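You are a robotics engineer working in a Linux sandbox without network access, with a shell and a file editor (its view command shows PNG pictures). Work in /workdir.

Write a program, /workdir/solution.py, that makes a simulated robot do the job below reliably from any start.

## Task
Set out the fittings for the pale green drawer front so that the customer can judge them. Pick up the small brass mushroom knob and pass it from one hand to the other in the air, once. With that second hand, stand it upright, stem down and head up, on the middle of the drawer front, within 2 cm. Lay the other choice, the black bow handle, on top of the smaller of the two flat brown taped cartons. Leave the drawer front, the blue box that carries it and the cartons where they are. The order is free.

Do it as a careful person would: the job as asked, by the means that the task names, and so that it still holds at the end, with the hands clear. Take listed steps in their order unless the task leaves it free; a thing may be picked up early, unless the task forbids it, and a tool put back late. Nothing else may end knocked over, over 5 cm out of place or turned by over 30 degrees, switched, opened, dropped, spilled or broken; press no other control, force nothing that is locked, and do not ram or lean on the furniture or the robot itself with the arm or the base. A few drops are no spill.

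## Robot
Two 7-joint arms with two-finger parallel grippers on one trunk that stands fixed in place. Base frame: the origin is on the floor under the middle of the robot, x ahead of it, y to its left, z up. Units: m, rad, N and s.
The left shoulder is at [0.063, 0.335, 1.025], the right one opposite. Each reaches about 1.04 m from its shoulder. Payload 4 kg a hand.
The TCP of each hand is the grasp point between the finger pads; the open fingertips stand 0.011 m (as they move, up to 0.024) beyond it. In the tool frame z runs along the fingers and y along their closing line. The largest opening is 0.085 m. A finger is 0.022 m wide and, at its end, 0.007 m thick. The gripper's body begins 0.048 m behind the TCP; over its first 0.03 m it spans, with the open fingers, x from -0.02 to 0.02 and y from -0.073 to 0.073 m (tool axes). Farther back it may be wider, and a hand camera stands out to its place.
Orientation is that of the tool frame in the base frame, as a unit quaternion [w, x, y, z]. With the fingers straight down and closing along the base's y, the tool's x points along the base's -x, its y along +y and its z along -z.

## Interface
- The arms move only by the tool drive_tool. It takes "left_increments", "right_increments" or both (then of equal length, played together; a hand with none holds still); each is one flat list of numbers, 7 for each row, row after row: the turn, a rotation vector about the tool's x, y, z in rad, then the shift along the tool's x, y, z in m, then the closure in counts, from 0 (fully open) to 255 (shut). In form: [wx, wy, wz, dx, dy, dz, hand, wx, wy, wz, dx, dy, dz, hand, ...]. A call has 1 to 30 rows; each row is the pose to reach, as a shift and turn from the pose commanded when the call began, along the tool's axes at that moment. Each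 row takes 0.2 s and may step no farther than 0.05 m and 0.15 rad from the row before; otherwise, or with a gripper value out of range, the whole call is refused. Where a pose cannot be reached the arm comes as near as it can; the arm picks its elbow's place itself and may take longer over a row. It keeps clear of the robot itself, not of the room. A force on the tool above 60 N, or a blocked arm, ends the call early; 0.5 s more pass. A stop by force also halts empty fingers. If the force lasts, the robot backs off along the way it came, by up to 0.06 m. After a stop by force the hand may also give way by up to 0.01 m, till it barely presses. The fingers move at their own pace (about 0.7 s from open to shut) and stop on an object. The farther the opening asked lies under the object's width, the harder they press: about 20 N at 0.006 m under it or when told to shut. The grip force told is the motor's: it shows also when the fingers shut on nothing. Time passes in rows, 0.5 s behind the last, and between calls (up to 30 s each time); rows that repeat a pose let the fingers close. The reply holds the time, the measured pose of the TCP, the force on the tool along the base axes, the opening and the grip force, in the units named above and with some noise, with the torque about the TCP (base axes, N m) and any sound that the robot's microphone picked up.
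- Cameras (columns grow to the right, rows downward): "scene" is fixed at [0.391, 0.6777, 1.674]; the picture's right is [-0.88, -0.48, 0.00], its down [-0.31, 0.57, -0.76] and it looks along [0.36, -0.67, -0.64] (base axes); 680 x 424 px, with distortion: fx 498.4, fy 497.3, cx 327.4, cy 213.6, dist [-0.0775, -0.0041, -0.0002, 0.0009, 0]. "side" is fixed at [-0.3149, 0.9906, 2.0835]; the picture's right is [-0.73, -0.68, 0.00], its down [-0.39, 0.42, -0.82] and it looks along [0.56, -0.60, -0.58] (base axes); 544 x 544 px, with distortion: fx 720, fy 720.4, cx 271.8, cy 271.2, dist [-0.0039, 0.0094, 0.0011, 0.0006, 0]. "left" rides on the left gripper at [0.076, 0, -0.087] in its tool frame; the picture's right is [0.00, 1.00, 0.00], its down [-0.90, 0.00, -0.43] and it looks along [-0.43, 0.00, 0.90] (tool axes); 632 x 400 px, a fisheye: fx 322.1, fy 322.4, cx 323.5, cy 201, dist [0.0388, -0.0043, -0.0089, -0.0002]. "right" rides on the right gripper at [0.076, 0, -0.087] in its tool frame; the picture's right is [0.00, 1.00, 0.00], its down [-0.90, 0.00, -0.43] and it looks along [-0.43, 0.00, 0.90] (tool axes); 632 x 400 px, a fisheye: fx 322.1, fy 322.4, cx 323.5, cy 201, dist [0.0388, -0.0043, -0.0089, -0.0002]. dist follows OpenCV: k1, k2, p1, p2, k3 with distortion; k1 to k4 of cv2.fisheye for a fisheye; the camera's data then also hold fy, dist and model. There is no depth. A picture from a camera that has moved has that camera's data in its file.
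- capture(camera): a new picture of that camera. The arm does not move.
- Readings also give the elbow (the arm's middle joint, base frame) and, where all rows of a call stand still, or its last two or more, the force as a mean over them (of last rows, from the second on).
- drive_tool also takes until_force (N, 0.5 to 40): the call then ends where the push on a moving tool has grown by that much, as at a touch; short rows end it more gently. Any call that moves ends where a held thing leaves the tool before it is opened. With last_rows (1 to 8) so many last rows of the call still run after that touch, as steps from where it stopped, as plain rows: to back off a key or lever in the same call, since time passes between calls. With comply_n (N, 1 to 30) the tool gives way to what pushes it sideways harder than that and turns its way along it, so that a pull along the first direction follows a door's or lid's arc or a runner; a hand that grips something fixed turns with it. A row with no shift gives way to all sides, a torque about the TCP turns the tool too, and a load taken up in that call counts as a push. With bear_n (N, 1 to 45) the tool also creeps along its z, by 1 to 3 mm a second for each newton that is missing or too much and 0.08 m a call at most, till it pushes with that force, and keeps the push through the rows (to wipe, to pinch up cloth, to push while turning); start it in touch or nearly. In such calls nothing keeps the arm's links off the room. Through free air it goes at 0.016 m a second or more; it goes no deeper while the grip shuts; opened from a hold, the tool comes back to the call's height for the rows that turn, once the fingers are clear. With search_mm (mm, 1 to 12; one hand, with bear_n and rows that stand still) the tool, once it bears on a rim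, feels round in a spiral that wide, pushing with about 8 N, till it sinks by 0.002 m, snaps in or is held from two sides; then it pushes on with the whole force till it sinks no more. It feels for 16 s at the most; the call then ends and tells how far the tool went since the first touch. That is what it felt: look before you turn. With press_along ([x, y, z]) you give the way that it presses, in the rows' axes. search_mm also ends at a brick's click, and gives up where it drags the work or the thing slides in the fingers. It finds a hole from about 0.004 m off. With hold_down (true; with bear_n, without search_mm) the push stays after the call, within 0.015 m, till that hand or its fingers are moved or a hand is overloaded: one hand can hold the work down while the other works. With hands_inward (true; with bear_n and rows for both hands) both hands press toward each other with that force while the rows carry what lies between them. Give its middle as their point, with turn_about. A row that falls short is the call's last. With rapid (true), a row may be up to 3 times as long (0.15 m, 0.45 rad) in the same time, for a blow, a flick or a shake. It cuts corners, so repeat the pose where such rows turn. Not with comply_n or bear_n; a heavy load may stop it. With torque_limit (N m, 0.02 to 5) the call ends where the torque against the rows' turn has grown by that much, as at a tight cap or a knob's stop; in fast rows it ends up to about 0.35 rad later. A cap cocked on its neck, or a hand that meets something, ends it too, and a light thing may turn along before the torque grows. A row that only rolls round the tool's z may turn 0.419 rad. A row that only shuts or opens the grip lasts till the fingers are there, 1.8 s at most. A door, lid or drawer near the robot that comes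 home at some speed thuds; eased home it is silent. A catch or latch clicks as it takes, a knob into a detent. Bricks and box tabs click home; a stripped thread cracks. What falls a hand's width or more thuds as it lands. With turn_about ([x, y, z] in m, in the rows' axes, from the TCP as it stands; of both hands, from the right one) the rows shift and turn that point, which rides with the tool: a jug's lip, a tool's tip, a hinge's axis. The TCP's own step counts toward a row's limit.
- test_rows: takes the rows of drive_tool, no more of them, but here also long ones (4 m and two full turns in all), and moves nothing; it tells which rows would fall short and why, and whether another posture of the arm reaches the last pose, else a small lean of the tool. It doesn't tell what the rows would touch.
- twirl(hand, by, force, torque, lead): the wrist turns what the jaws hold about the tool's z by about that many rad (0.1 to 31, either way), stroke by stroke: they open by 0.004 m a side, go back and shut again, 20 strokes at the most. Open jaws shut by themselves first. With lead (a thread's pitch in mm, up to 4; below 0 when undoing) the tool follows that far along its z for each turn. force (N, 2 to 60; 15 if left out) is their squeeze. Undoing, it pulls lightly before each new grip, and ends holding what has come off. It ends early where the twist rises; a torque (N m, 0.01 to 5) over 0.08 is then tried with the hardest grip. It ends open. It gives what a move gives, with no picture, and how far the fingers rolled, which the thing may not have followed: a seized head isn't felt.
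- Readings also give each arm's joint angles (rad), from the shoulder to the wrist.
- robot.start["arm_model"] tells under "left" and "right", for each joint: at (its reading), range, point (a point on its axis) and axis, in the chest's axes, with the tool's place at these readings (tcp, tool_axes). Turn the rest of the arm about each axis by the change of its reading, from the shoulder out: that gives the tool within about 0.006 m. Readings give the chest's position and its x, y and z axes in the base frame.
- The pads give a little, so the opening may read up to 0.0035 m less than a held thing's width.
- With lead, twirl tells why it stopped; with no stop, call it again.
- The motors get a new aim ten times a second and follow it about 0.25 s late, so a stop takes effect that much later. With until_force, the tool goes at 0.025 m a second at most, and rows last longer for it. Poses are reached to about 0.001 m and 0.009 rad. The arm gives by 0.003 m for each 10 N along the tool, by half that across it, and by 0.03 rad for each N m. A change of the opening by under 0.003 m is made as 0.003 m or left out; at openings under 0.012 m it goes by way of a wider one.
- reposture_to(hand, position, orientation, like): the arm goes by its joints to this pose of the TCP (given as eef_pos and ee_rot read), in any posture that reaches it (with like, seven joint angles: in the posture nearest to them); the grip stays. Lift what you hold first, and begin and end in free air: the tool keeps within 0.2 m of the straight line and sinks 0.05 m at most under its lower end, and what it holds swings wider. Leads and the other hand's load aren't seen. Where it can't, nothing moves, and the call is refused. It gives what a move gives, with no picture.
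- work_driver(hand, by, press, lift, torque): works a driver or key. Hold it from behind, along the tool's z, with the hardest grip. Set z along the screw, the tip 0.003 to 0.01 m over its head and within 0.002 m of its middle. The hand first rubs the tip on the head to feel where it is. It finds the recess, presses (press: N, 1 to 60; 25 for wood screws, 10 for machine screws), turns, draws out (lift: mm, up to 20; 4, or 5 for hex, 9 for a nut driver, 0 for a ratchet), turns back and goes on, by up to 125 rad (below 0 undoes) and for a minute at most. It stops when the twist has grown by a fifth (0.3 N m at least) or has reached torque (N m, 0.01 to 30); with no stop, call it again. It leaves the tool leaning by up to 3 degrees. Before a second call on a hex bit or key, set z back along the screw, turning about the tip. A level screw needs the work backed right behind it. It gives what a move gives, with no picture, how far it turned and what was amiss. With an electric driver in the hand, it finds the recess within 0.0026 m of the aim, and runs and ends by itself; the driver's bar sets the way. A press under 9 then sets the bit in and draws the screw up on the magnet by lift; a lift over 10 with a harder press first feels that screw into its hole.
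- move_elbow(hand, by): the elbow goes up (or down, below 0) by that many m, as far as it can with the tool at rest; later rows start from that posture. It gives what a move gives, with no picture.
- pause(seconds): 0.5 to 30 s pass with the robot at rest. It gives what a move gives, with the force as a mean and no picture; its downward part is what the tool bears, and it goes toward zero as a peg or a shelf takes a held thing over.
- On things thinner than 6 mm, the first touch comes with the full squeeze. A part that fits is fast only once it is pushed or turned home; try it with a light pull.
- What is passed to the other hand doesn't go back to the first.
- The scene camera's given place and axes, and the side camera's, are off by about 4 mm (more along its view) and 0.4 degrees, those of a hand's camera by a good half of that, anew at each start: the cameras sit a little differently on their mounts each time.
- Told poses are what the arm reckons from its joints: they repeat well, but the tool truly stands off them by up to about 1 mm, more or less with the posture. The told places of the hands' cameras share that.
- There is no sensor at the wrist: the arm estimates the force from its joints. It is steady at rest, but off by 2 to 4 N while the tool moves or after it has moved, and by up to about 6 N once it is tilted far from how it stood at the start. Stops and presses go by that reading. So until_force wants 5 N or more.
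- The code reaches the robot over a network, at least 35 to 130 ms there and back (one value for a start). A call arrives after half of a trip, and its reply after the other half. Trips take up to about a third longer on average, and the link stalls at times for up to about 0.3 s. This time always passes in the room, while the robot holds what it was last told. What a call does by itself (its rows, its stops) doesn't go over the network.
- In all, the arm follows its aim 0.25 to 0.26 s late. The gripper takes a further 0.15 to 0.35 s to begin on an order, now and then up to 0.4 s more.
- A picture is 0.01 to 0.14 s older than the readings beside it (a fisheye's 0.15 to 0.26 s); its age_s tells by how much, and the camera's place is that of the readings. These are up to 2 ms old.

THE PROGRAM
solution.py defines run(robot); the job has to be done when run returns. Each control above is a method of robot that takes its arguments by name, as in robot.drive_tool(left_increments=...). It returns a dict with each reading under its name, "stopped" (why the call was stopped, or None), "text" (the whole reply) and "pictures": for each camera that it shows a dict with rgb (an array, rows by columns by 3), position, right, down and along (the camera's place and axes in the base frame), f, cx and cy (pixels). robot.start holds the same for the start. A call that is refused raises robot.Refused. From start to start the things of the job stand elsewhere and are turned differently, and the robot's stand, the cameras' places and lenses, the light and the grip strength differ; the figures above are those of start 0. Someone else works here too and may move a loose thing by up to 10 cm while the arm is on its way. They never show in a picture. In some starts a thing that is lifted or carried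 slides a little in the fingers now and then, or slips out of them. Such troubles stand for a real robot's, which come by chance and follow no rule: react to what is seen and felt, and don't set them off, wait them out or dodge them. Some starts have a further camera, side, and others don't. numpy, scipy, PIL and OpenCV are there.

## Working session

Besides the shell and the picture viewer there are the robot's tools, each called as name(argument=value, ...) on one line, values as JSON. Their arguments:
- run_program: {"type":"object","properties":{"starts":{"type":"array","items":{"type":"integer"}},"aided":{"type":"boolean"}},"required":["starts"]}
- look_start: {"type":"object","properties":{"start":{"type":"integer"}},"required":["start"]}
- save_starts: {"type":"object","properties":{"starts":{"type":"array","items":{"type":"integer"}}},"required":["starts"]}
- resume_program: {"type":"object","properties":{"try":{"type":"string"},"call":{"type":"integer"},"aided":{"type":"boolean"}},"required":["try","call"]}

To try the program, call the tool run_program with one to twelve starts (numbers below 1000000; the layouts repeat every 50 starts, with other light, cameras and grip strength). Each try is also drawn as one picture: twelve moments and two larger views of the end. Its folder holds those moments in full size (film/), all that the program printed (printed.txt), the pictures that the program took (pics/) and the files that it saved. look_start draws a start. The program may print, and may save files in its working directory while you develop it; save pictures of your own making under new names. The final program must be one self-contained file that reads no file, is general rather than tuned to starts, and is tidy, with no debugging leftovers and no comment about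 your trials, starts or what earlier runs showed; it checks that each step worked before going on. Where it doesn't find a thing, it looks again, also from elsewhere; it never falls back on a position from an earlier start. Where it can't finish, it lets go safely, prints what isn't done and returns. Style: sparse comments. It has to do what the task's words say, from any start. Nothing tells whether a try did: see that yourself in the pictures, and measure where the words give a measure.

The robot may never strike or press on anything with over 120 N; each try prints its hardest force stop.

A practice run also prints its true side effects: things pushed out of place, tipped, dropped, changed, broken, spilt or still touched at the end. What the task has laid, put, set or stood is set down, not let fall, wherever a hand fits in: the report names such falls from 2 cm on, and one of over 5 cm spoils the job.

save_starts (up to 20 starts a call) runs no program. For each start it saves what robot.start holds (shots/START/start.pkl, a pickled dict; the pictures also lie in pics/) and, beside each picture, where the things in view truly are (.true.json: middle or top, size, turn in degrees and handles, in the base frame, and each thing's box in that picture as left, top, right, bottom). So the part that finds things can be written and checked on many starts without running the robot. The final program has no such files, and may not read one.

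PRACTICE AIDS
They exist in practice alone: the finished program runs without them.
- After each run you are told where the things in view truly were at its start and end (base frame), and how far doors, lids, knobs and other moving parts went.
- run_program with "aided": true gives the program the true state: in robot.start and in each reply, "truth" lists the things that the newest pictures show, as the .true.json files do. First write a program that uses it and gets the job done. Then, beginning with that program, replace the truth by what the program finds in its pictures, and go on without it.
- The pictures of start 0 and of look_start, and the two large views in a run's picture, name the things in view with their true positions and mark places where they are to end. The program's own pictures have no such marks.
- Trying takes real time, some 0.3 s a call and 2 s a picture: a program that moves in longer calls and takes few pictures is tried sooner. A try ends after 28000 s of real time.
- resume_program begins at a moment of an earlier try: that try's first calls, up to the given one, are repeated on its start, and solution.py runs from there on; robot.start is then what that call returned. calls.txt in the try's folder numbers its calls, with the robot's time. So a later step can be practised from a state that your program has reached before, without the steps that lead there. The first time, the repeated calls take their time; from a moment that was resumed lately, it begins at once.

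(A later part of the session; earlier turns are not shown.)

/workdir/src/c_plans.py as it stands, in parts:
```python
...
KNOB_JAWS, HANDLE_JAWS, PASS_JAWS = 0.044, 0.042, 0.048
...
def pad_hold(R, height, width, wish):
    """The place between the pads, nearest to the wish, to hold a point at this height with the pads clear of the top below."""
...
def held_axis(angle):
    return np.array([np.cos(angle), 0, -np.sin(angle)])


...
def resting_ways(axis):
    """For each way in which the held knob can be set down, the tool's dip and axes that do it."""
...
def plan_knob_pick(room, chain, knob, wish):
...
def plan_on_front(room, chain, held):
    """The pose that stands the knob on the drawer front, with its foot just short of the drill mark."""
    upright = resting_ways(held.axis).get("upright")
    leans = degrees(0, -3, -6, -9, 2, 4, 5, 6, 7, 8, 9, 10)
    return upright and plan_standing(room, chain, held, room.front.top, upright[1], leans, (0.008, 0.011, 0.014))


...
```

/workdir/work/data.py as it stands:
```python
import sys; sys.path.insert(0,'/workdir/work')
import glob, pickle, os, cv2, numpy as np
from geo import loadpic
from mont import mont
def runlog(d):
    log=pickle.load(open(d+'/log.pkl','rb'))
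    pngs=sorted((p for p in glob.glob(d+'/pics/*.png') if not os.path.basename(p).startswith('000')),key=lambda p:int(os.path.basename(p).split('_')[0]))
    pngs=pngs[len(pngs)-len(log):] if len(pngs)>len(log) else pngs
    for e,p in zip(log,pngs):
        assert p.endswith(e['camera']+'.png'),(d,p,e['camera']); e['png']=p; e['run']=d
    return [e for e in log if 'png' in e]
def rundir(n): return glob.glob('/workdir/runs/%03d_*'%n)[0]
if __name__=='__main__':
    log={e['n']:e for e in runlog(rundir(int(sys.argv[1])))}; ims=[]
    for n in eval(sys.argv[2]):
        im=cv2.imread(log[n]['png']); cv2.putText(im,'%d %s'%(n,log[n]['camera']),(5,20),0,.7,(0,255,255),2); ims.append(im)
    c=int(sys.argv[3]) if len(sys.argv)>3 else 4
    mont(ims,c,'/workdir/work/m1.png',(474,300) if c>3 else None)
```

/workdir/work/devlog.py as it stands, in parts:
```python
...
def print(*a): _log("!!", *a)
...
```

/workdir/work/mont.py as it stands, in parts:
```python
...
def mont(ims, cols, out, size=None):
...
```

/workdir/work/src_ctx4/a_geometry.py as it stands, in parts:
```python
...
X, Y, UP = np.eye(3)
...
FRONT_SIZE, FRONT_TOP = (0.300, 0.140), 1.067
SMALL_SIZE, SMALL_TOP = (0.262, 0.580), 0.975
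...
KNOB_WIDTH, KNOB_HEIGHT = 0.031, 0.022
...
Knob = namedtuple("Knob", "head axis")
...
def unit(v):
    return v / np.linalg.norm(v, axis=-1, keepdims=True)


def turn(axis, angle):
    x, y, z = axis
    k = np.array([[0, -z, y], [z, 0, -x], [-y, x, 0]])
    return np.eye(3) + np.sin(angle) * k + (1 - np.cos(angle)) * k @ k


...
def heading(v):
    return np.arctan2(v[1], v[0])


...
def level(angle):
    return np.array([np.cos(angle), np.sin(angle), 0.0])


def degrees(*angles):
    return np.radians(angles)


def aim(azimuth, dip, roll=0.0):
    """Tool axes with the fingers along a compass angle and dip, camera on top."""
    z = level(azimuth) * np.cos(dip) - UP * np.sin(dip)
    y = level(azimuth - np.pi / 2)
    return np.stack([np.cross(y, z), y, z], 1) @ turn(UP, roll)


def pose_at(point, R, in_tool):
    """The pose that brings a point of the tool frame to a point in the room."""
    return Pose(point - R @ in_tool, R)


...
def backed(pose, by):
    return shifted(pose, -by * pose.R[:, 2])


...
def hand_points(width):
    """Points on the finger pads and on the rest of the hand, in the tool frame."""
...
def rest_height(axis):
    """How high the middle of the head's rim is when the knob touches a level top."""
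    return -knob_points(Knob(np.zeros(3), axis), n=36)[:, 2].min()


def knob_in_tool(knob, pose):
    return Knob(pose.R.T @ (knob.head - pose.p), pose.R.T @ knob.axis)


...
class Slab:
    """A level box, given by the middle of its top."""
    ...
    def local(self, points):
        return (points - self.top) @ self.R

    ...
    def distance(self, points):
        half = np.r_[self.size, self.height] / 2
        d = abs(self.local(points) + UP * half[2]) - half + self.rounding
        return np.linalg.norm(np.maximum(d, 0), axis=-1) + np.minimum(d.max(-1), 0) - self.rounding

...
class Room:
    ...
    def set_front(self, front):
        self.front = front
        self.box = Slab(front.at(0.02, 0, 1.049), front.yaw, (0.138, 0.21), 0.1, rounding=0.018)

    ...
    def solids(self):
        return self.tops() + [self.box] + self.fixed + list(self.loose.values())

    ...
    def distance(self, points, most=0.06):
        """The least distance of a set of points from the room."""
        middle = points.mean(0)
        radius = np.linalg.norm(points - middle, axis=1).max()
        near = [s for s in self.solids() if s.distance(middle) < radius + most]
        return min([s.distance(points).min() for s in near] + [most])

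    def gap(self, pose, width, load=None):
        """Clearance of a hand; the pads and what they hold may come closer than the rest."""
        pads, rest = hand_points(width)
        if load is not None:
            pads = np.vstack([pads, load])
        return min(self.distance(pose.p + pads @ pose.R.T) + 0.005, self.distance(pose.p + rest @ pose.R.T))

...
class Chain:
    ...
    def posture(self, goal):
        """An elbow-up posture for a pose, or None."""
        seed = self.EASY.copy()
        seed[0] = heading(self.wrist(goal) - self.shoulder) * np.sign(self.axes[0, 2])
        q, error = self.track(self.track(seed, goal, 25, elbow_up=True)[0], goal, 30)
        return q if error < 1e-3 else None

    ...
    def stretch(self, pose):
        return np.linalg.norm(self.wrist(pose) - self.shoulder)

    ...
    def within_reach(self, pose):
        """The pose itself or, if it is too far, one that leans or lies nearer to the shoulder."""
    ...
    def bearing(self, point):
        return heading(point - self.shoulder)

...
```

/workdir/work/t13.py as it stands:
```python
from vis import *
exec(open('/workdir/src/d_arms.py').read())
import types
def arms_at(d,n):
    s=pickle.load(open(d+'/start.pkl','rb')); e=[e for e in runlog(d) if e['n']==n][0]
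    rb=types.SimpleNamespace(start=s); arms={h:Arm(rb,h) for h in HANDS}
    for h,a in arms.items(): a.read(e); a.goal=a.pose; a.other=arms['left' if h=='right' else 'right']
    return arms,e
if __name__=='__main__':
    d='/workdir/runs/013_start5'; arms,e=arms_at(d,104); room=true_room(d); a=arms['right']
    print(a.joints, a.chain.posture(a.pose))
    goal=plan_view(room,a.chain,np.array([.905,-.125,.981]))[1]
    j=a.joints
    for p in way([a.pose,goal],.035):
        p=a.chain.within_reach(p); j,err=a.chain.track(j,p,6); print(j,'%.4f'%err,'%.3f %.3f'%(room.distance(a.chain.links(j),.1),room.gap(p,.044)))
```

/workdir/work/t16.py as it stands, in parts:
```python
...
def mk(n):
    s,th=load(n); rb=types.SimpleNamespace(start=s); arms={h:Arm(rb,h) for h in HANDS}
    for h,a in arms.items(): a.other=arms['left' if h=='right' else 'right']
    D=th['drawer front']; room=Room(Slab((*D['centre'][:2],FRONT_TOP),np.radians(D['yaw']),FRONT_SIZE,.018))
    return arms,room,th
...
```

```bash
cd /workdir; sed 's/ q \[[^]]*\]//' runs/015_start29/dev.txt | grep -v "capture\|off [0-9]\.[0-9] mm" | cut -c1-185 | head -120
```

```text
1 t8 L unwind<survey 0 [0.48, 0.396, 1.305] w85.1 F [0.6, 0.7, 0.0]   
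2 t16 R unwind<survey 0 [0.473, -0.398, 1.305] w85.1 F [0.9, 1.6, 0.4]   
7 t22 L route<rest<go 11 [0.403, 0.085, 1.305] w85.1 F [0.4, 2.4, 0.3]   
8 t23 R route<go<look_at 4 [0.485, -0.418, 1.23] w85.1 F [-0.5, 0.2, 0.3]   
   measured [0.3  0.14] moved [0.1 0. ] yaw -44.9 err [0.2 0. ]
   measured [0.262 0.58 ] moved [ 2.9 -1.1] yaw -44.1 err [ 3.  -0.8]
   measured [0.31 0.66] moved [-0.1 -1.3] yaw -43.6 
   spot_knob  at [ 0.967 -0.395  0.987] tilt 73 az 5 | err [ 3.6 -0.6 -0.5] | true [0.963, -0.394, 0.988] tilt 0 yaw -95.0 [[0.85 1.  ]]
   spot_handle  None | true [0.014, -0.87, 0.876] tilt 0 yaw -21.0 [[0.6 1. ]]
   spot_handle  None | true [0.014, -0.87, 0.876] tilt 0 yaw -21.0 [[0.65 1.  ]]
   spot_handle  None | true [0.014, -0.87, 0.876] tilt 0 yaw -21.0 [[0.8 1. ]]
   spot_handle  at [ 0.013 -0.87   0.876] yaw -21 | err [-0.8  0.4  0. ] | true [0.014, -0.87, 0.876] tilt 0 yaw -21.0 [[1.47 1.  ]]
14 t37 R route<go<look_at 20 [0.016, -0.798, 1.018] w85.1 F [-1.5, 0.6, -0.3]   cpu 2.1
   spot_handle  at [ 0.014 -0.871  0.876] yaw -20 | err [-0.1 -1.3  0. ] | true [0.014, -0.87, 0.876] tilt 0 yaw -21.0 [[1.29 1.  ]]
16 t40 R jaws<pick 1 [0.016, -0.798, 1.018] w42.0 F [-2.0, 0.7, -0.4]   cpu 2.1
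17 t43 R route<go<pick 13 [0.017, -0.885, 0.966] w42.0 F [-0.1, -0.7, 0.3]   
   spot_handle guess at [ 0.014 -0.871  0.876] yaw -20 | err [-0.  -0.6  0. ] | true [0.014, -0.87, 0.876] tilt 0 yaw -21.0 [[1.14 1.  ]]
19 t45 R line<pick 6 [0.014, -0.883, 0.926] w42.0 F [0.2, -0.4, 0.1]   
   spot_handle guess at [ 0.015 -0.871  0.876] yaw -20 | err [ 1.3 -1.2  0. ] | true [0.014, -0.87, 0.876] tilt 0 yaw -21.0 [[1.06 1.  ]]
21 t48 R touch<pick 9 [0.013, -0.883, 0.896] w42.0 F [-1.2, -0.3, 0.7]   
   spot_handle guess at [ 0.015 -0.871  0.876] yaw -20 | err [ 0.9 -1.   0. ] | true [0.014, -0.87, 0.876] tilt 0 yaw -21.0 [[1.07 1.  ]]
23 t50 R jaws<grip<pick 1 [0.013, -0.883, 0.896] w8.7 F [-1.3, -0.2, 0.7]   
24 t50 R grip<pick 2 [0.013, -0.883, 0.896] w8.7 F [-1.2, -0.2, 0.8]   
25 t52 R line<carry<lay_handle 5 [0.013, -0.883, 0.914] w8.7 F [-0.3, 1.0, -1.2]   
26 t56 R route<go<carry 30 [0.284, -0.775, 0.986] w0.0 F [-0.6, 0.2, 0.0] STOP stopped in row 14 (right hand): the held thing left the tool; the commanded pose  
!! Setback: right hand: stopped in row 14 (right hand): the held thing left the tool; the commanded pose is now the measured one
28 t59 R jaws<look_at<search_views<search 1 [0.284, -0.775, 0.986] w43.7 F [-0.5, 0.9, -0.8]   
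29 t61 R route<go<look_at 8 [0.252, -0.712, 1.035] w43.7 F [-1.0, -1.7, 0.2]   
   spot_handle  at [ 0.257 -0.771  0.876] yaw -18 | err [ 1.6 -0.5  0. ] | true [0.255, -0.77, 0.876] tilt 0 yaw -18.0 [[1.41 1.  ]]
31 t66 R route<go<pick 9 [0.26, -0.784, 0.966] w40.3 F [0.3, -0.6, -0.8]   cpu 2.7
   spot_handle guess at [ 0.256 -0.77   0.876] yaw -18 | err [ 0.6 -0.2  0. ] | true [0.255, -0.77, 0.876] tilt 0 yaw -18.0 [[1.16 1.  ]]
33 t68 R line<pick 6 [0.256, -0.783, 0.926] w40.3 F [-1.4, -1.2, 0.4]   
   spot_handle guess at [ 0.255 -0.771  0.876] yaw -18 | err [ 0.4 -0.6  0. ] | true [0.255, -0.77, 0.876] tilt 0 yaw -18.0 [[1.15 1.  ]]
35 t70 R touch<pick 9 [0.253, -0.782, 0.896] w40.3 F [0.3, -0.6, 0.0]   
   spot_handle guess at [ 0.255 -0.77   0.876] yaw -18 | err [-0.1 -0.2  0. ] | true [0.255, -0.77, 0.876] tilt 0 yaw -18.0 [[1.13 1.  ]]
37 t72 R jaws<grip<pick 1 [0.253, -0.782, 0.896] w8.7 F [-0.4, -0.4, 0.3]   
38 t73 R grip<pick 2 [0.253, -0.781, 0.896] w8.7 F [-0.2, -0.5, 0.3]   
39 t75 R line<carry<lay_handle 5 [0.253, -0.782, 0.915] w8.7 F [-1.2, 0.6, -2.3]   
40 t80 R route<go<carry 20 [0.562, -0.662, 1.018] w8.7 F [-1.1, -0.4, -1.2]   
41 t82 R touch<lower<lay_handle 9 [0.562, -0.662, 1.001] w8.7 F [0.0, 0.8, 4.0]   
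42 t84 R jaws<lower<lay_handle 1 [0.562, -0.661, 1.0] w30.0 F [0.0, 0.5, 0.2]   
43 t86 R withdraw<lower<lay_handle 9 [0.568, -0.664, 1.069] w30.0 F [-0.6, 0.1, 0.1]   
44 t89 R route<go<look_at 7 [0.463, -0.596, 1.107] w30.0 F [-1.1, 0.1, 0.7]   
   spot_handle  at [ 0.568 -0.651  0.981] yaw -33 | err [1.3 0.1 0. ] | true [0.567, -0.651, 0.981] tilt 0 yaw -33.0 [[1.13 1.  ]]
   measured [0.3  0.14] moved [0.9 0.1] yaw -44.6 err [1.2 0.1]
46 t95 R route<go<look_at 15 [0.837, -0.462, 1.11] w30.0 F [-0.9, 0.7, -0.1]   cpu 2.0
   spot_knob  at [ 0.964 -0.394  0.988] tilt 0 az 0 | err [ 0.9 -0.1  0. ] | true [0.963, -0.394, 0.988] tilt 0 yaw -95.0 [[1. 1.]]
   measured [0.3  0.14] kept err [1.2 0.1]
48 t97 R jaws<pick<pick_knob 1 [0.837, -0.462, 1.111] w44.0 F [-0.9, 0.7, -0.2]   cpu 1.5
49 t99 R route<go<pick 6 [0.903, -0.39, 1.047] w44.0 F [0.3, 1.4, 0.5]   
   spot_knob guess at [ 0.963 -0.393  0.988] tilt 0 az 0 | err [0.2 1.3 0. ] | true [0.963, -0.394, 0.988] tilt 0 yaw -95.0 [[1.02 1.  ]]
51 t101 R line<pick<pick_knob 5 [0.933, -0.391, 1.02] w44.0 F [0.6, 0.1, 0.9]   
   spot_knob guess at [ 0.964 -0.394  0.988] tilt 0 az 0 | err [ 0.7 -0.2  0. ] | true [0.963, -0.394, 0.988] tilt 0 yaw -95.0 [[1.01 1.  ]]
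53 t104 R touch<pick<pick_knob 9 [0.956, -0.394, 1.002] w44.0 F [-0.9, 0.7, -0.5]   
   spot_knob guess at [ 0.964 -0.395  0.988] tilt 0 az 0 | err [ 0.6 -0.8  0. ] | true [0.963, -0.394, 0.988] tilt 0 yaw -95.0 [[1.12 1.  ]]
55 t106 R jaws<grip<pick<pick_knob 1 [0.956, -0.394, 1.002] w30.8 F [-1.4, 0.9, -0.3]   
56 t107 R grip<pick<pick_knob 2 [0.956, -0.394, 1.002] w30.8 F [-1.3, 0.9, -0.2]   
   spot_held_knob guess at [ 0.963 -0.394  0.99 ] tilt 0 az 173 hold [ 2.8 -0.2  7. ] a40 ay0.01 | err [ 0.1 -0.2  2.4] | true [0.963, -0.394, 0.988] tilt 0 yaw -95.0 [[1.09 0.74]]
58 t110 R line<carry<set_down 5 [0.956, -0.394, 1.02] w30.8 F [0.8, 0.7, -1.6]   
59 t112 R route<go<carry 16 [0.801, -0.36, 1.022] w0.0 F [-1.4, -0.4, 2.0] STOP stopped in row 10 (right hand): the held thing left the tool; the commanded pose  
!! Setback: right hand: stopped in row 10 (right hand): the held thing left the tool; the commanded pose is now the measured one
61 t116 R withdraw<back_off 8 [0.77, -0.337, 1.054] w0.0 F [0.1, 0.0, -0.1]   
62 t117 R jaws<look_at<search_views<search 1 [0.77, -0.337, 1.054] w44.5 F [-0.1, 0.1, 0.0]   
63 t119 R route<go<look_at 4 [0.699, -0.297, 1.096] w44.5 F [-0.6, -0.4, -0.2]   
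   spot_knob  at [ 0.817 -0.358  0.987] tilt 73 az 127 | err [ 0.4 -1.5  0.5] | true [0.817, -0.356, 0.987] tilt 73 yaw -150.0 [[0.89 1.  ]]
   measured [0.3  0.14] kept err [1.2 0.1]
65 t122 R route<go<pick 7 [0.765, -0.288, 1.017] w44.5 F [-1.6, -0.4, 2.2]   cpu 1.6
   spot_knob guess at [ 0.818 -0.357  0.987] tilt 73 az 129 | err [ 0.8 -0.7  0.5] | true [0.817, -0.356, 0.987] tilt 73 yaw -150.0 [[1.07 1.  ]]
67 t124 R line<pick<pick_knob 5 [0.786, -0.318, 1.004] w44.5 F [-0.1, -1.1, 1.4]   
   spot_knob guess at [ 0.818 -0.357  0.987] tilt 73 az 130 | err [ 0.5 -0.9  0.5] | true [0.817, -0.356, 0.987] tilt 73 yaw -150.0 [[1.07 1.  ]]
69 t127 R touch<pick<pick_knob 9 [0.803, -0.34, 0.994] w44.5 F [-0.7, 1.3, 1.2]   
   spot_knob guess at [ 0.817 -0.357  0.987] tilt 73 az 129 | err [ 0.5 -1.2  0.5] | true [0.817, -0.356, 0.987] tilt 73 yaw -150.0 [[1.07 1.  ]]
71 t129 R jaws<grip<pick<pick_knob 1 [0.803, -0.34, 0.994] w30.8 F [-1.1, 0.9, 1.1]   
72 t130 R grip<pick<pick_knob 2 [0.803, -0.34, 0.994] w30.8 F [-1.1, 0.8, 1.2]   
   spot_held_knob guess at [ 0.816 -0.357  0.989] tilt 73 az 129 hold [ 1.9  0.2 12.7] a92 ay-0.01 | err [-0.7  0.5  2.3] | true [0.817, -0.357, 0.987] tilt 73 yaw -150.0 [[1.01 0.82]]
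74 t134 L jaws<pass_knob 1 [0.403, 0.085, 1.305] w48.4 F [0.3, 1.9, 0.4]   cpu 2.5
75 t136 L route<pass_knob 6 [0.515, 0.002, 1.224] w48.4 F [0.6, 1.7, 0.2]   
76 t140 L route<pass_knob 12 [0.576, -0.362, 1.157] w48.4 F [-0.2, 1.3, 0.2]   
   measured [0.3  0.14] moved [-1.3 -2.1] yaw -45.2 err [-0.1 -2. ]
78 t141 R line<carry<pass_knob 5 [0.803, -0.34, 1.012] w30.8 F [-0.4, -1.0, 0.1]   
   NO ROUTE right 0.017 spacing 0.032 t2.1
   NO ROUTE right 0.011 spacing 0.032 t2.2
79 t150 L route<rest<go 16 [0.403, 0.085, 1.304] w48.4 F [0.5, 0.4, 0.1]   cpu 4.5
80 t155 R route<go<carry 18 [0.624, -0.451, 1.139] w30.8 F [0.5, 1.8, -0.5]   
81 t158 L route<go<pass_knob 6 [0.514, 0.002, 1.225] w48.4 F [0.6, 1.9, 0.1]   
82 t161 L route<go<pass_knob 12 [0.575, -0.362, 1.157] w48.4 F [0.4, 2.4, 1.2]   
83 t162 L line<pass_knob 6 [0.603, -0.402, 1.144] w48.4 F [-0.1, 1.9, -0.2]   
   spot_held_knob guess at [ 0.638 -0.442  1.126] tilt 50 az -150 hold [ 1.7 -0.3 12.5] a92 ay-0.01 | err [-0.6 -0.1  1.3] | true [0.639, -0.442, 1.125] tilt 51 yaw -86.0 [[0.89 0.81]]
85 t164 L line<pass_knob 3 [0.608, -0.41, 1.14] w48.4 F [-0.3, 2.0, -0.1]   
86 t166 L touch<pass_knob 7 [0.626, -0.433, 1.132] w48.4 F [-0.1, 0.9, 0.1]   
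87 t168 L jaws<grip<pass_knob 1 [0.626, -0.433, 1.132] w30.8 F [-1.7, 1.3, 0.3]   
88 t170 L grip<pass_knob 2 [0.626, -0.433, 1.133] w30.8 F [-1.4, 2.5, -0.1]   
89 t171 R jaws<pass_knob 1 [0.623, -0.451, 1.138] w39.2 F [1.2, 0.7, -0.1]   
90 t173 R withdraw<pass_knob 9 [0.578, -0.479, 1.185] w39.2 F [1.5, 2.2, -0.7]   
   spot_held_knob guess at [ 0.639 -0.443  1.127] tilt 51 az -150 hold [ 4.8 -0.2 14.3] a15 ay0.04 | err [-0.9 -1.4  0.8] | true [0.64, -0.442, 1.126] tilt 51 yaw -85.0 [[1.1  0.84]]
92 t179 L touch<lower<let_go 28 [0.626, -0.432, 1.095] w30.8 F [-0.3, 2.6, 2.3] STOP stopped in row 20 (left hand): the force on the tool changed by as much as was a  
94 t182 L touch<lower<let_go 13 [0.626, -0.432, 1.095] w30.8 F [-1.2, 2.2, 2.7] STOP stopped in row 8 (left hand): the force on the tool changed by as much as was as  
96 t184 L jaws<lower<let_go 1 [0.627, -0.432, 1.098] w44.0 F [-0.6, 3.0, 4.0]   
97 t186 L withdraw<lower<let_go 9 [0.587, -0.377, 1.114] w44.5 F [0.4, 1.0, -0.3]   
!! Setback: no place for the knob is within reach
98 t189 L withdraw<back_off 8 [0.558, -0.339, 1.127] w44.5 F [-0.4, 1.2, -0.3]   
99 t194 L route<rest<go 15 [0.402, 0.084, 1.304] w44.5 F [1.0, 1.2, 0.1]   
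100 t201 L unwind<rest<go<look_at<search_views<search 0 [0.404, 0.085, 1.305] w44.5 F [-0.2, 3.1, -0.1]   
101 t203 R route<go<look_at 6 [0.466, -0.375, 1.189] w39.2 F [1.0, 1.1, -1.1]   
   spot_knob  at [ 0.622 -0.404  1.079] tilt 72 az 124 | err [ 2.1  0.4 -0.5] | true [0.62, -0.404, 1.08] tilt 73 yaw -137.0 [[0.85 1.  ]]
   measured [0.3  0.14] moved [-17.   16.5] yaw -43.0 err [1.9 0.6]
103 t208 R route<rest<go 12 [0.307, -0.673, 1.305] w39.2 F [-0.8, -0.3, 0.1]   
104 t210 L route<go<pick 6 [0.516, 0.001, 1.225] w44.5 F [0.2, 1.4, 0.0]   
105 t213 L route<go<pick 12 [0.573, -0.33, 1.11] w44.5 F [0.6, 1.1, 0.4]   
   spot_knob guess at [ 0.619 -0.404  1.08 ] tilt 73 az 125 | err [-0.8  0.3 -0.5] | true [0.62, -0.404, 1.08] tilt 73 yaw -137.0 [[0.97 1.  ]]
107 t215 L line<pick<pick_knob 5 [0.591, -0.362, 1.096] w44.5 F [0.0, 1.6, 0.1]   
   spot_knob guess at [ 0.62  -0.406  1.08 ] tilt 73 az 123 | err [ 0.2 -1.8 -0.5] | true [0.62, -0.404, 1.08] tilt 73 yaw -137.0 [[0.98 1.  ]]
109 t218 L touch<pick<pick_knob 10 [0.608, -0.386, 1.087] w44.5 F [-0.2, 2.0, 1.3]   
   spot_knob guess at [ 0.62  -0.406  1.08 ] tilt 72 az 123 | err [ 0.3 -2.  -0.4] | true [0.62, -0.404, 1.08] tilt 72 yaw -136.0 [[0.98 1.  ]]
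111 t220 L jaws<grip<pick<pick_knob 1 [0.609, -0.387, 1.087] w30.8 F [-0.1, 1.6, 0.8]   
112 t221 L grip<pick<pick_knob 2 [0.609, -0.387, 1.087] w30.8 F [-0.2, 1.5, 0.8]   
   spot_held_knob guess at [ 0.621 -0.406  1.08 ] tilt 73 az 123 hold [ 0.4 -0.  14.7] a93 ay0.00 | err [-0.1 -1.7 -0.4] | true [0.621, -0.404, 1.08] tilt 73 yaw -137.0 [[0.91 0.84]]
114 t224 L touch<lower<let_go 9 [0.608, -0.387, 1.067] w30.8 F [-0.5, 1.6, 0.7]   
115 t225 L jaws<lower<let_go 1 [0.608, -0.387, 1.067] w44.5 F [-0.5, 1.7, 0.7]   
116 t227 L withdraw<lower<let_go 9 [0.573, -0.332, 1.091] w44.5 F [1.9, 1.1, 0.4]   
```

View /workdir/runs/015_start29/film.png

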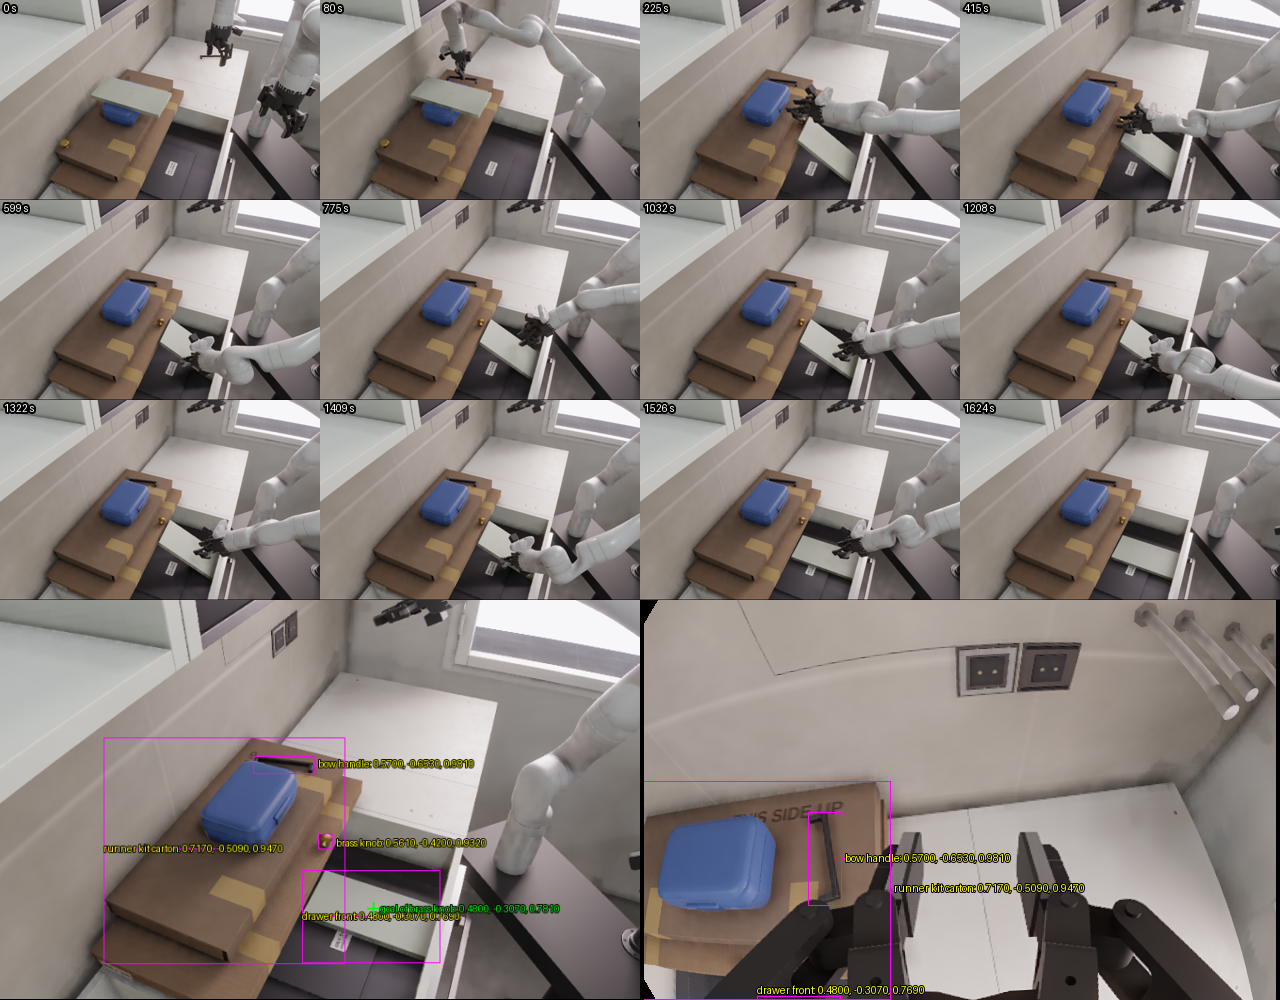

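```bash
cd /workdir/work; cat > t18.py <<'E'
from t16 import *
arms,room,th=mk(29); c=arms['left'].chain; print(c.shoulder,np.linalg.norm((room.front.top-c.shoulder)[:2]))
spot=room.front.top; b=c.bearing(spot)
for x,z,a in ((4.8,14.3,15),(3.5,13,14),(2,15,14),(0,15,14),(0,16,20),(-3,16,20)):
    held=Knob(np.array([x,0,z])/1e3,held_axis(np.radians(a))); out=[]
    for dip in range(16,25):
        R=aim(b,np.radians(dip)); axis=R@held.axis
        base=spot+UP*(rest_height(axis)-KNOB_HEIGHT*axis[2])
        pose=pose_at(base-.011*level(b),R,held.head-KNOB_HEIGHT*held.axis)
        out.append('%d: %.1f/%.1f'%(dip,1e3*room.gap(pose,.031),1e3*c.stretch(pose)))
    print(x,z,a,' '.join(out))
E
python3 t18.py; cd ..; for s in 24 0 1 2 12; do echo == $s; grep -h "!!\|NO ROUTE\|STOP" runs/015_start$s/dev.txt | grep -v "Setback: .* hand: stopped" | sed 's/ q \[[^]]*\]//; s/; the commanded.*//' | cut -c1-170; done
```

```text
[0.064 0.333 1.025] 1.0217105289270643
4.8 14.3 15 16: -7.7/714.2 17: -5.6/717.3 18: -3.4/720.5 19: -1.3/723.8 20: 0.8/727.2 21: 2.9/730.7 22: 5.1/734.3 23: 7.2/738.0 24: 9.3/741.9
3.5 13 14 16: -6.6/716.4 17: -4.6/719.5 18: -2.5/722.7 19: -0.4/726.0 20: 1.7/729.4 21: 3.8/732.9 22: 5.9/736.5 23: 8.0/740.3 24: 10.1/744.1
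2 15 14 16: -4.7/715.4 17: -2.5/718.5 18: -0.4/721.7 19: 1.7/725.1 20: 3.8/728.5 21: 5.9/732.1 22: 8.0/735.8 23: 10.1/739.6 24: 12.2/743.5
0 15 14 16: -2.7/716.3 17: -0.6/719.5 18: 1.5/722.7 19: 3.6/726.1 20: 5.7/729.7 21: 7.8/733.3 22: 9.9/737.0 23: 12.0/740.8 24: 14.1/744.8
0 16 20 16: -2.2/713.2 17: -0.3/716.4 18: 1.5/719.6 19: 3.4/722.9 20: 5.2/726.4 21: 7.4/730.0 22: 9.5/733.8 23: 11.7/737.6 24: 13.8/741.6
-3 16 20 16: 0.7/714.7 17: 2.5/717.9 18: 4.4/721.2 19: 6.2/724.6 20: 8.0/728.1 21: 10.2/731.8 22: 12.3/735.6 23: 14.4/739.5 24: 16.6/743.5
== 24
!! Setback: the fingers met something on the way to the knob
   NO ROUTE left 0.03 spacing 0.420 t0.6
   NO ROUTE left 0.011 spacing 0.420 t0.6
57 t127 L touch<lower<set_down 10 [0.69, 0.18, 0.951] w29.6 F [-1.9, 0.8, 0.1] STOP stopped in row 10 (left hand): the force on the tool changed by as much as was a  
   NO ROUTE right 0.03 spacing 0.121 t4.3
   NO ROUTE right 0.011 spacing 0.121 t4.8
!! Done.
== 0
29 t60 R route<go<carry 30 [0.801, -0.212, 1.023] w0.0 F [1.6, -2.7, 0.8] STOP stopped in row 24 (right hand): the held thing left the tool
67 t128 L touch<lower<set_down 9 [0.731, 0.299, 0.946] w31.5 F [1.3, -1.2, 1.9] STOP stopped in row 9 (left hand): the force on the tool changed by as much as was as  
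!! Done.
== 1
!! Setback: the grip on the handle failed
38 t63 R line<carry<lay_handle 5 [0.701, -0.586, 0.915] w0.0 F [-1.2, -0.4, -2.7] STOP stopped in row 5 (right hand): the held thing left the tool
53 t82 R line<carry<lay_handle 5 [0.701, -0.586, 0.914] w0.0 F [-0.3, -1.0, -2.2] STOP stopped in row 5 (right hand): the held thing left the tool
68 t107 R route<go<carry 30 [0.74, -0.037, 1.017] w0.0 F [-1.1, -0.4, -0.3] STOP stopped in row 28 (right hand): the held thing left the tool
!! Done.
== 2
25 t53 R route<go<carry 26 [0.503, -0.223, 0.976] w0.0 F [-0.6, 0.7, -1.0] STOP stopped in row 6 (right hand): the held thing left the tool
82 t150 L line<carry<pass_knob 5 [0.693, 0.373, 0.97] w0.0 F [0.9, -0.1, 1.2] STOP stopped in row 5 (left hand): the held thing left the tool
103 t191 L route<go<carry 20 [0.746, 0.256, 1.087] w0.0 F [1.5, 1.6, 1.5] STOP stopped in row 11 (left hand): the held thing left the tool
122 t236 L touch<lower<set_down 9 [0.683, 0.281, 0.944] w29.9 F [-0.9, 1.6, 4.4] STOP stopped in row 9 (left hand): the force on the tool changed by as much as was as  
   NO ROUTE left 0.03 spacing 0.574 t5.7
   NO ROUTE left 0.011 spacing 0.574 t5.4
!! Done.
== 12
48 t91 L route<go<carry 10 [0.802, 0.486, 1.022] w0.0 F [-1.0, 0.4, -0.6] STOP stopped in row 4 (left hand): the held thing left the tool
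66 t126 L touch<lower<set_down 10 [0.698, 0.456, 1.003] w29.9 F [-1.2, -0.5, 1.1] STOP stopped in row 10 (left hand): the force on the tool changed by as much as was a  
85 t158 L line<carry<pass_knob 5 [0.706, 0.455, 1.026] w0.0 F [-2.2, 1.1, 0.1] STOP stopped in row 5 (left hand): the held thing left the tool
!! Done.
```

```bash
cd /workdir/work; cat > t19.py <<'E'
from t16 import *
arms,room,th=mk(29); c=arms['left'].chain
room.set_front(Slab(room.front.top+(-.0001,-.002,0),np.radians(-45.2),FRONT_SIZE,.018))
for ay in (0,.04):
  held=Knob(np.array([4.8,-.2,14.3])/1e3,unit(held_axis(np.radians(15))+ay*Y))
  p=plan_on_front(room,c,held); print(ay,p and (c.stretch(p),room.gap(p,.031),np.degrees(np.arcsin(-p.R[2,2]))))
  axes=resting_ways(held.axis)['upright'][1]; b=c.bearing(room.front.top)
  for lean in (4,5,6,7):
    L=turn(Y,np.radians(lean))@axes; axis=L@held.axis; base=room.front.top+UP*(rest_height(axis)-KNOB_HEIGHT*axis[2])
    pose=pose_at(base-.014*level(b),turn(UP,b)@L,held.head-KNOB_HEIGHT*held.axis)
    print(lean,'%.4f %.4f %.4f'%(c.stretch(pose),room.gap(pose,.031),room.gap(pose,.044)),c.posture(pose))
E
python3 t19.py; sed 's/ q \[[^]]*\]//' ../runs/015_start24/dev.txt | grep -v "capture\|off [0-9]\.[0-9] mm" | cut -c1-175 | sed -n '28,62p'
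```

```text
0 (np.float64(0.7292708356150858), np.float64(0.0029364337023718434), np.float64(20.999999999999996))
4 0.7223 -0.0013 -0.0013 [ 0.925  1.177 -0.006  0.379 -0.017  0.346  0.024]
5 0.7258 0.0008 0.0008 [ 0.925  1.194 -0.005  0.326 -0.016  0.401  0.022]
6 0.7293 0.0029 0.0029 [ 0.925  1.216 -0.004  0.258 -0.015  0.463  0.02 ]
7 0.7329 0.0051 0.0051 [ 0.926  1.25  -0.003  0.163 -0.013  0.542  0.017]
0.04 (np.float64(0.7292579146027134), np.float64(0.0022541724666831353), np.float64(20.987377879246626))
4 0.7223 -0.0020 -0.0020 [ 0.919  1.178 -0.015  0.379 -0.047  0.346  0.022]
5 0.7257 0.0001 0.0001 [ 0.92   1.194 -0.012  0.325 -0.043  0.401  0.016]
6 0.7293 0.0023 0.0023 [ 0.92   1.216 -0.01   0.258 -0.04   0.464  0.01 ]
7 0.7329 0.0044 0.0044 [ 0.921  1.251 -0.008  0.162 -0.036  0.542  0.004]
29 t68 R route<go<look_at 4 [0.726, -0.175, 1.085] w30.0 F [2.4, -3.4, 2.9]   
   spot_handle  at [ 0.863 -0.154  0.981] yaw -167 | err [-0.3  0.9  0. ] | true [0.863, -0.155, 0.981] tilt 0 yaw -167.0 [[1.22 1.  ]]
   measured [0.3  0.14] moved [-1.2  0.3] yaw -0.1 err [0.2 0. ]
31 t74 R route<rest<go 13 [0.471, -0.397, 1.305] w30.0 F [1.2, -3.5, 3.6]   cpu 2.1
32 t76 L route<go<look_at 6 [0.617, 0.417, 1.224] w85.1 F [-1.6, 0.6, -1.8]   
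33 t79 L route<go<look_at 12 [0.838, 0.146, 1.125] w85.1 F [-0.8, -0.1, -2.3]   
   spot_knob  at [0.972 0.113 0.988] tilt 0 az 0 | err [ 1.6 -0.5  0. ] | true [0.97, 0.113, 0.988] tilt 0 yaw -69.0 [[1. 1.]]
   measured [0.3  0.14] moved [ 0.6 -0.4] yaw -0.2 err [ 0.8 -0.4]
35 t83 L jaws<pick<pick_knob 1 [0.838, 0.146, 1.126] w43.3 F [-0.8, 0.2, -2.3]   cpu 1.8
36 t85 L route<go<pick 5 [0.916, 0.154, 1.044] w43.3 F [-1.1, 0.1, -0.7]   
   spot_knob guess at [0.971 0.112 0.988] tilt 0 az 0 | err [ 0.8 -0.7  0. ] | true [0.97, 0.113, 0.988] tilt 0 yaw -69.0 [[0.99 1.  ]]
38 t87 L line<pick<pick_knob 5 [0.941, 0.137, 1.029] w43.7 F [-4.0, 3.0, 6.0]   
   spot_knob guess at [0.971 0.113 0.988] tilt 0 az 0 | err [ 0.6 -0.5  0. ] | true [0.97, 0.113, 0.988] tilt 0 yaw -69.0 [[1.02 1.  ]]
40 t90 L touch<pick<pick_knob 9 [0.962, 0.124, 1.014] w43.7 F [0.2, 4.6, 6.3]   
   off 10.6 mm 0.010 rad
!! Setback: the fingers met something on the way to the knob
   NO ROUTE left 0.03 spacing 0.420 t0.6
   NO ROUTE left 0.011 spacing 0.420 t0.6
41 t97 L route<rest<go 22 [0.478, 0.396, 1.304] w43.3 F [-0.6, -0.4, -2.8]   cpu 2.0
42 t99 L route<go<look_at 6 [0.617, 0.417, 1.225] w43.3 F [-1.7, 0.0, -1.7]   
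43 t102 L route<go<look_at 12 [0.827, 0.109, 1.132] w43.3 F [-1.8, 1.3, -2.4]   
   spot_knob  at [0.971 0.113 0.988] tilt 0 az 0 | err [0.7 0.4 0. ] | true [0.97, 0.113, 0.988] tilt 0 yaw -69.0 [[0.95 1.  ]]
   measured [0.3  0.14] moved [-7.1 -5.4] yaw 0.3 err [0.7 0.2]
45 t107 L route<go<pick 9 [0.915, 0.154, 1.044] w43.3 F [-1.3, 0.8, -1.8]   cpu 2.3
   spot_knob guess at [0.97  0.113 0.988] tilt 0 az 0 | err [ 0.3 -0.1  0. ] | true [0.97, 0.113, 0.988] tilt 0 yaw -69.0 [[0.98 1.  ]]
47 t110 L line<pick<pick_knob 5 [0.941, 0.134, 1.022] w43.3 F [1.1, 1.3, 0.3]   
   spot_knob guess at [0.971 0.112 0.988] tilt 0 az 0 | err [ 0.8 -0.6  0. ] | true [0.97, 0.113, 0.988] tilt 0 yaw -69.0 [[0.95 1.  ]]
49 t112 L touch<pick<pick_knob 9 [0.96, 0.119, 1.006] w43.7 F [-0.3, 2.4, 3.3]   
   spot_knob guess at [0.971 0.113 0.988] tilt 0 az 0 | err [ 0.8 -0.5  0. ] | true [0.97, 0.113, 0.988] tilt 0 yaw -69.0 [[1.06 1.  ]]
51 t115 L jaws<grip<pick<pick_knob 1 [0.96, 0.118, 1.006] w29.6 F [-0.2, 0.8, 2.9]   
52 t116 L grip<pick<pick_knob 2 [0.961, 0.118, 1.006] w29.6 F [-0.2, 0.7, 3.0]   
   spot_held_knob guess at [0.97  0.112 0.988] tilt 0 az 97 hold [-0.3 -0.4 14.5] a37 ay0.33 | err [ 0.4 -0.4  0.3] | true [0.97, 0.112, 0.988] tilt 2 yaw -69.0 [[0.98 0.81]]
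54 t118 L line<carry<set_down 5 [0.961, 0.119, 1.022] w29.6 F [-1.6, 0.1, -2.4]   
55 t124 L route<go<carry 23 [0.69, 0.18, 0.969] w29.6 F [-1.1, 1.4, -0.7]   
   spot_held_knob guess at [0.698 0.172 0.952] tilt 0 az 65 hold [-0.   0.1 14.7] a37 ay0.33 | err [ 0.2 -0.3  0.7] | true [0.698, 0.172, 0.951] tilt 2 yaw -78.0 [[1.05 0.79]]
```

```bash
cd /workdir/work; cat > t20.py <<'E'
from t16 import *
import sys
for n in range(50):
    arms,room,th=mk(n); c=arms['left' if n!=29 else 'right'].chain
    k=Knob(np.r_[th['brass knob']['centre'][:2],SMALL_TOP+KNOB_HEIGHT],UP)
    cost,pose=plan_knob_pick(room,c,k,giver_wish); g=min(room.gap(c.within_reach(backed(pose,b)),KNOB_JAWS) for b in (0,.02,.045,.07))
    h=knob_in_tool(k,pose)
    if g<.009: print(n,'uv',room.front.local(k.head)[:2],'gap %.1f'%(g*1e3),'az %.0f dip %.0f ay %.2f stretch %.3f'%(np.degrees(heading(pose.R[:,2])),np.degrees(np.arcsin(-pose.R[2,2])),h.axis[1],c.stretch(pose)),np.round(h.head*1e3,1),flush=True)
E
time python3 t20.py
```

```text
6 uv [0.138 0.122] gap 7.4 az -49 dip 25 ay 0.00 stretch 0.714 [ 3.5  0.  13. ]
24 uv [0.15  0.083] gap -7.6 az -36 dip 35 ay 0.33 stretch 0.713 [ 0.5  0.  14.2]
25 uv [0.132 0.122] gap 8.2 az -50 dip 25 ay 0.00 stretch 0.724 [ 3.5  0.  13. ]
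32 uv [0.137 0.121] gap 4.4 az -47 dip 25 ay 0.00 stretch 0.731 [ 3.5 -0.  13. ]
real	0m13.157s
user	0m12.988s
sys	0m0.212s
```

```bash
cd /workdir/work; python3 data.py 15 "[1]" 2>/dev/null; python3 - <<'E'
from vis import *
L={e['n']:e for e in runlog('/workdir/runs/015_start24')}
mont([cv2.imread(L[n]['png']) for n in (37,39,48,50)],2,'/workdir/work/m1.png',None)
E
```

```text
(no output)
```

View /workdir/work/m1.png

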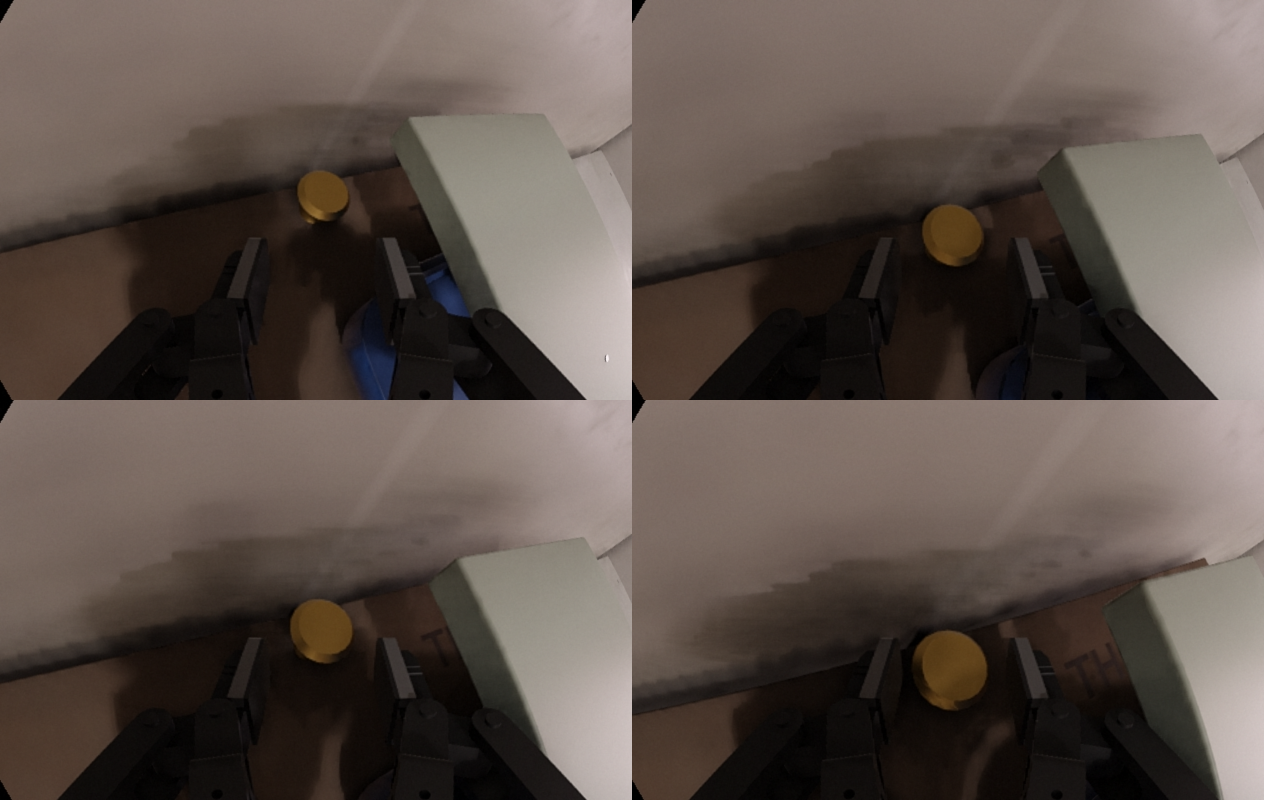

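```bash
cd /workdir/work; cat > t21.py <<'E'
from t16 import *
arms,room,th=mk(24); c=arms['left'].chain
k=Knob(np.r_[th['brass knob']['centre'][:2],SMALL_TOP+KNOB_HEIGHT],UP)
names=['front','small','large','counter','oven','box','ovenfront','cab','wall','wall2','cabs','pipes']
res=[]
for az in range(-70,1,4):
  for dip in range(12,60,3):
    for roll in range(-60,61,12):
      R=aim(*np.radians([az,dip,roll]))
      for wish in ((0,0,.011),(-.005,0,.018),(0,0,.018),(.005,0,.018)):
        hold=pad_hold(R,KNOB_HEIGHT,KNOB_WIDTH,np.array(wish))
        if hold is None: continue
        pose=pose_at(k.head,R,hold)
        if c.stretch(pose)<.7335: res.append((room.gap(pose,.038),az,dip,roll,np.round(hold*1e3,1),c.stretch(pose),pose))
res.sort(key=lambda r:-r[0])
for r in res[:14]+[r for r in res if r[3]==0][:4]+[r for r in res if abs(r[3])==24][:4]:
    pose=r[-1]; pts=pose.p+hand_points(.038)[1]@pose.R.T
    d=sorted((s.distance(pts).min(),n,np.round(1e3*hand_points(.038)[1][s.distance(pts).argmin()]).tolist()) for s,n in zip(room.solids(),names))[:2]
    print('%.1f'%(r[0]*1e3),r[1:5],'%.3f'%r[5],[('%.1f'%(a*1e3),b,cc) for a,b,cc in d],'back %.1f'%(1e3*min(room.gap(backed(pose,b),.038) for b in (.02,.045,.07))))
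E
time python3 t21.py
```

```text
4.0 (-46, 30, -48, array([-1.5,  0. , 20.7])) 0.723 [('4.0', 'front', [-14.0, 50.0, -27.0]), ('6.3', 'small', [-14.0, -50.0, -27.0])] back 7.8
3.9 (-46, 30, -60, array([-6. ,  0. , 19.2])) 0.727 [('4.0', 'small', [-14.0, -50.0, -27.0]), ('5.4', 'front', [-14.0, 50.0, -27.0])] back 13.9
3.9 (-46, 30, -48, array([-2. ,  0. , 20.2])) 0.724 [('3.9', 'front', [-14.0, 50.0, -27.0]), ('6.4', 'small', [-14.0, -50.0, -27.0])] back 8.3
3.9 (-46, 27, -48, array([-5.,  0., 18.])) 0.719 [('3.9', 'small', [-14.0, -50.0, -27.0]), ('5.2', 'front', [-14.0, 50.0, -27.0])] back 9.8
3.8 (-46, 30, -60, array([-4. ,  0. , 20.7])) 0.725 [('3.9', 'small', [-14.0, -50.0, -27.0]), ('5.5', 'front', [-14.0, 50.0, -27.0])] back 13.8
3.8 (-46, 30, -60, array([-4. ,  0. , 20.7])) 0.725 [('3.9', 'small', [-14.0, -50.0, -27.0]), ('5.5', 'front', [-14.0, 50.0, -27.0])] back 13.8
3.8 (-46, 30, -60, array([-5. ,  0. , 19.7])) 0.726 [('3.8', 'small', [-14.0, -50.0, -27.0]), ('5.3', 'front', [-14.0, 50.0, -27.0])] back 13.8
3.6 (-50, 27, -48, array([-2.5,  0. , 20.7])) 0.730 [('3.6', 'small', [-14.0, -50.0, -27.0]), ('9.1', 'front', [-14.0, 50.0, -27.0])] back 9.7
3.6 (-50, 27, -48, array([-2.5,  0. , 20.7])) 0.730 [('3.6', 'small', [-14.0, -50.0, -27.0]), ('9.1', 'front', [-14.0, 50.0, -27.0])] back 9.7
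3.6 (-46, 27, -48, array([-2.5,  0. , 20.7])) 0.715 [('3.6', 'small', [-14.0, -50.0, -27.0]), ('6.1', 'front', [-14.0, 50.0, -27.0])] back 7.0
3.6 (-46, 27, -48, array([-2.5,  0. , 20.7])) 0.715 [('3.6', 'small', [-14.0, -50.0, -27.0]), ('6.1', 'front', [-14.0, 50.0, -27.0])] back 7.0
3.5 (-46, 27, -48, array([-6.5,  0. , 15.2])) 0.721 [('3.5', 'small', [-14.0, -50.0, -27.0]), ('4.7', 'front', [-14.0, 50.0, -27.0])] back 11.2
3.2 (-46, 30, -48, array([-5.5,  0. , 16.2])) 0.729 [('3.2', 'front', [-14.0, 50.0, -27.0]), ('6.4', 'small', [-14.0, -50.0, -27.0])] back 11.9
3.1 (-46, 30, -48, array([-5.,  0., 18.])) 0.727 [('3.1', 'front', [-14.0, 50.0, -27.0]), ('7.0', 'small', [-14.0, -50.0, -27.0])] back 11.5
-9.2 (-18, 42, 0, array([-5.,  0., 18.])) 0.721 [('-9.2', 'box', [-14.0, 58.0, -49.0]), ('-8.4', 'front', [0.0, 52.0, -69.0])] back -8.7
-9.5 (-54, 15, 0, array([ 5.,  0., 18.])) 0.723 [('-9.5', 'box', [14.0, 56.0, -42.0]), ('-9.0', 'small', [-55.0, -18.0, -86.0])] back -3.9
-10.1 (-54, 12, 0, array([-5.,  0., 18.])) 0.722 [('-10.1', 'box', [14.0, 56.0, -42.0]), ('-5.3', 'small', [-55.0, -18.0, -86.0])] back -2.8
-10.2 (-54, 12, 0, array([ 0.,  0., 18.])) 0.721 [('-10.2', 'small', [-55.0, -18.0, -86.0]), ('-9.4', 'box', [14.0, 56.0, -42.0])] back -6.0
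-3.8 (-42, 33, -24, array([-5.,  0., 18.])) 0.724 [('-3.8', 'front', [14.0, 50.0, -27.0]), ('-2.6', 'box', [-14.0, 56.0, -42.0])] back -2.5
-4.8 (-42, 36, -24, array([ 0.,  0., 18.])) 0.730 [('-4.8', 'box', [-14.0, 56.0, -42.0]), ('-3.7', 'front', [14.0, 53.0, -35.0])] back -4.4
-4.9 (-38, 33, -24, array([-5.,  0., 18.])) 0.713 [('-4.9', 'front', [14.0, 53.0, -35.0]), ('-1.9', 'box', [-14.0, 47.0, -54.0])] back -2.2
-5.4 (-38, 30, -24, array([-5.,  0., 18.])) 0.702 [('-5.4', 'box', [-14.0, 47.0, -54.0]), ('-3.2', 'front', [14.0, 50.0, -27.0])] back -5.7
real	0m6.868s
user	0m7.018s
sys	0m0.040s
```

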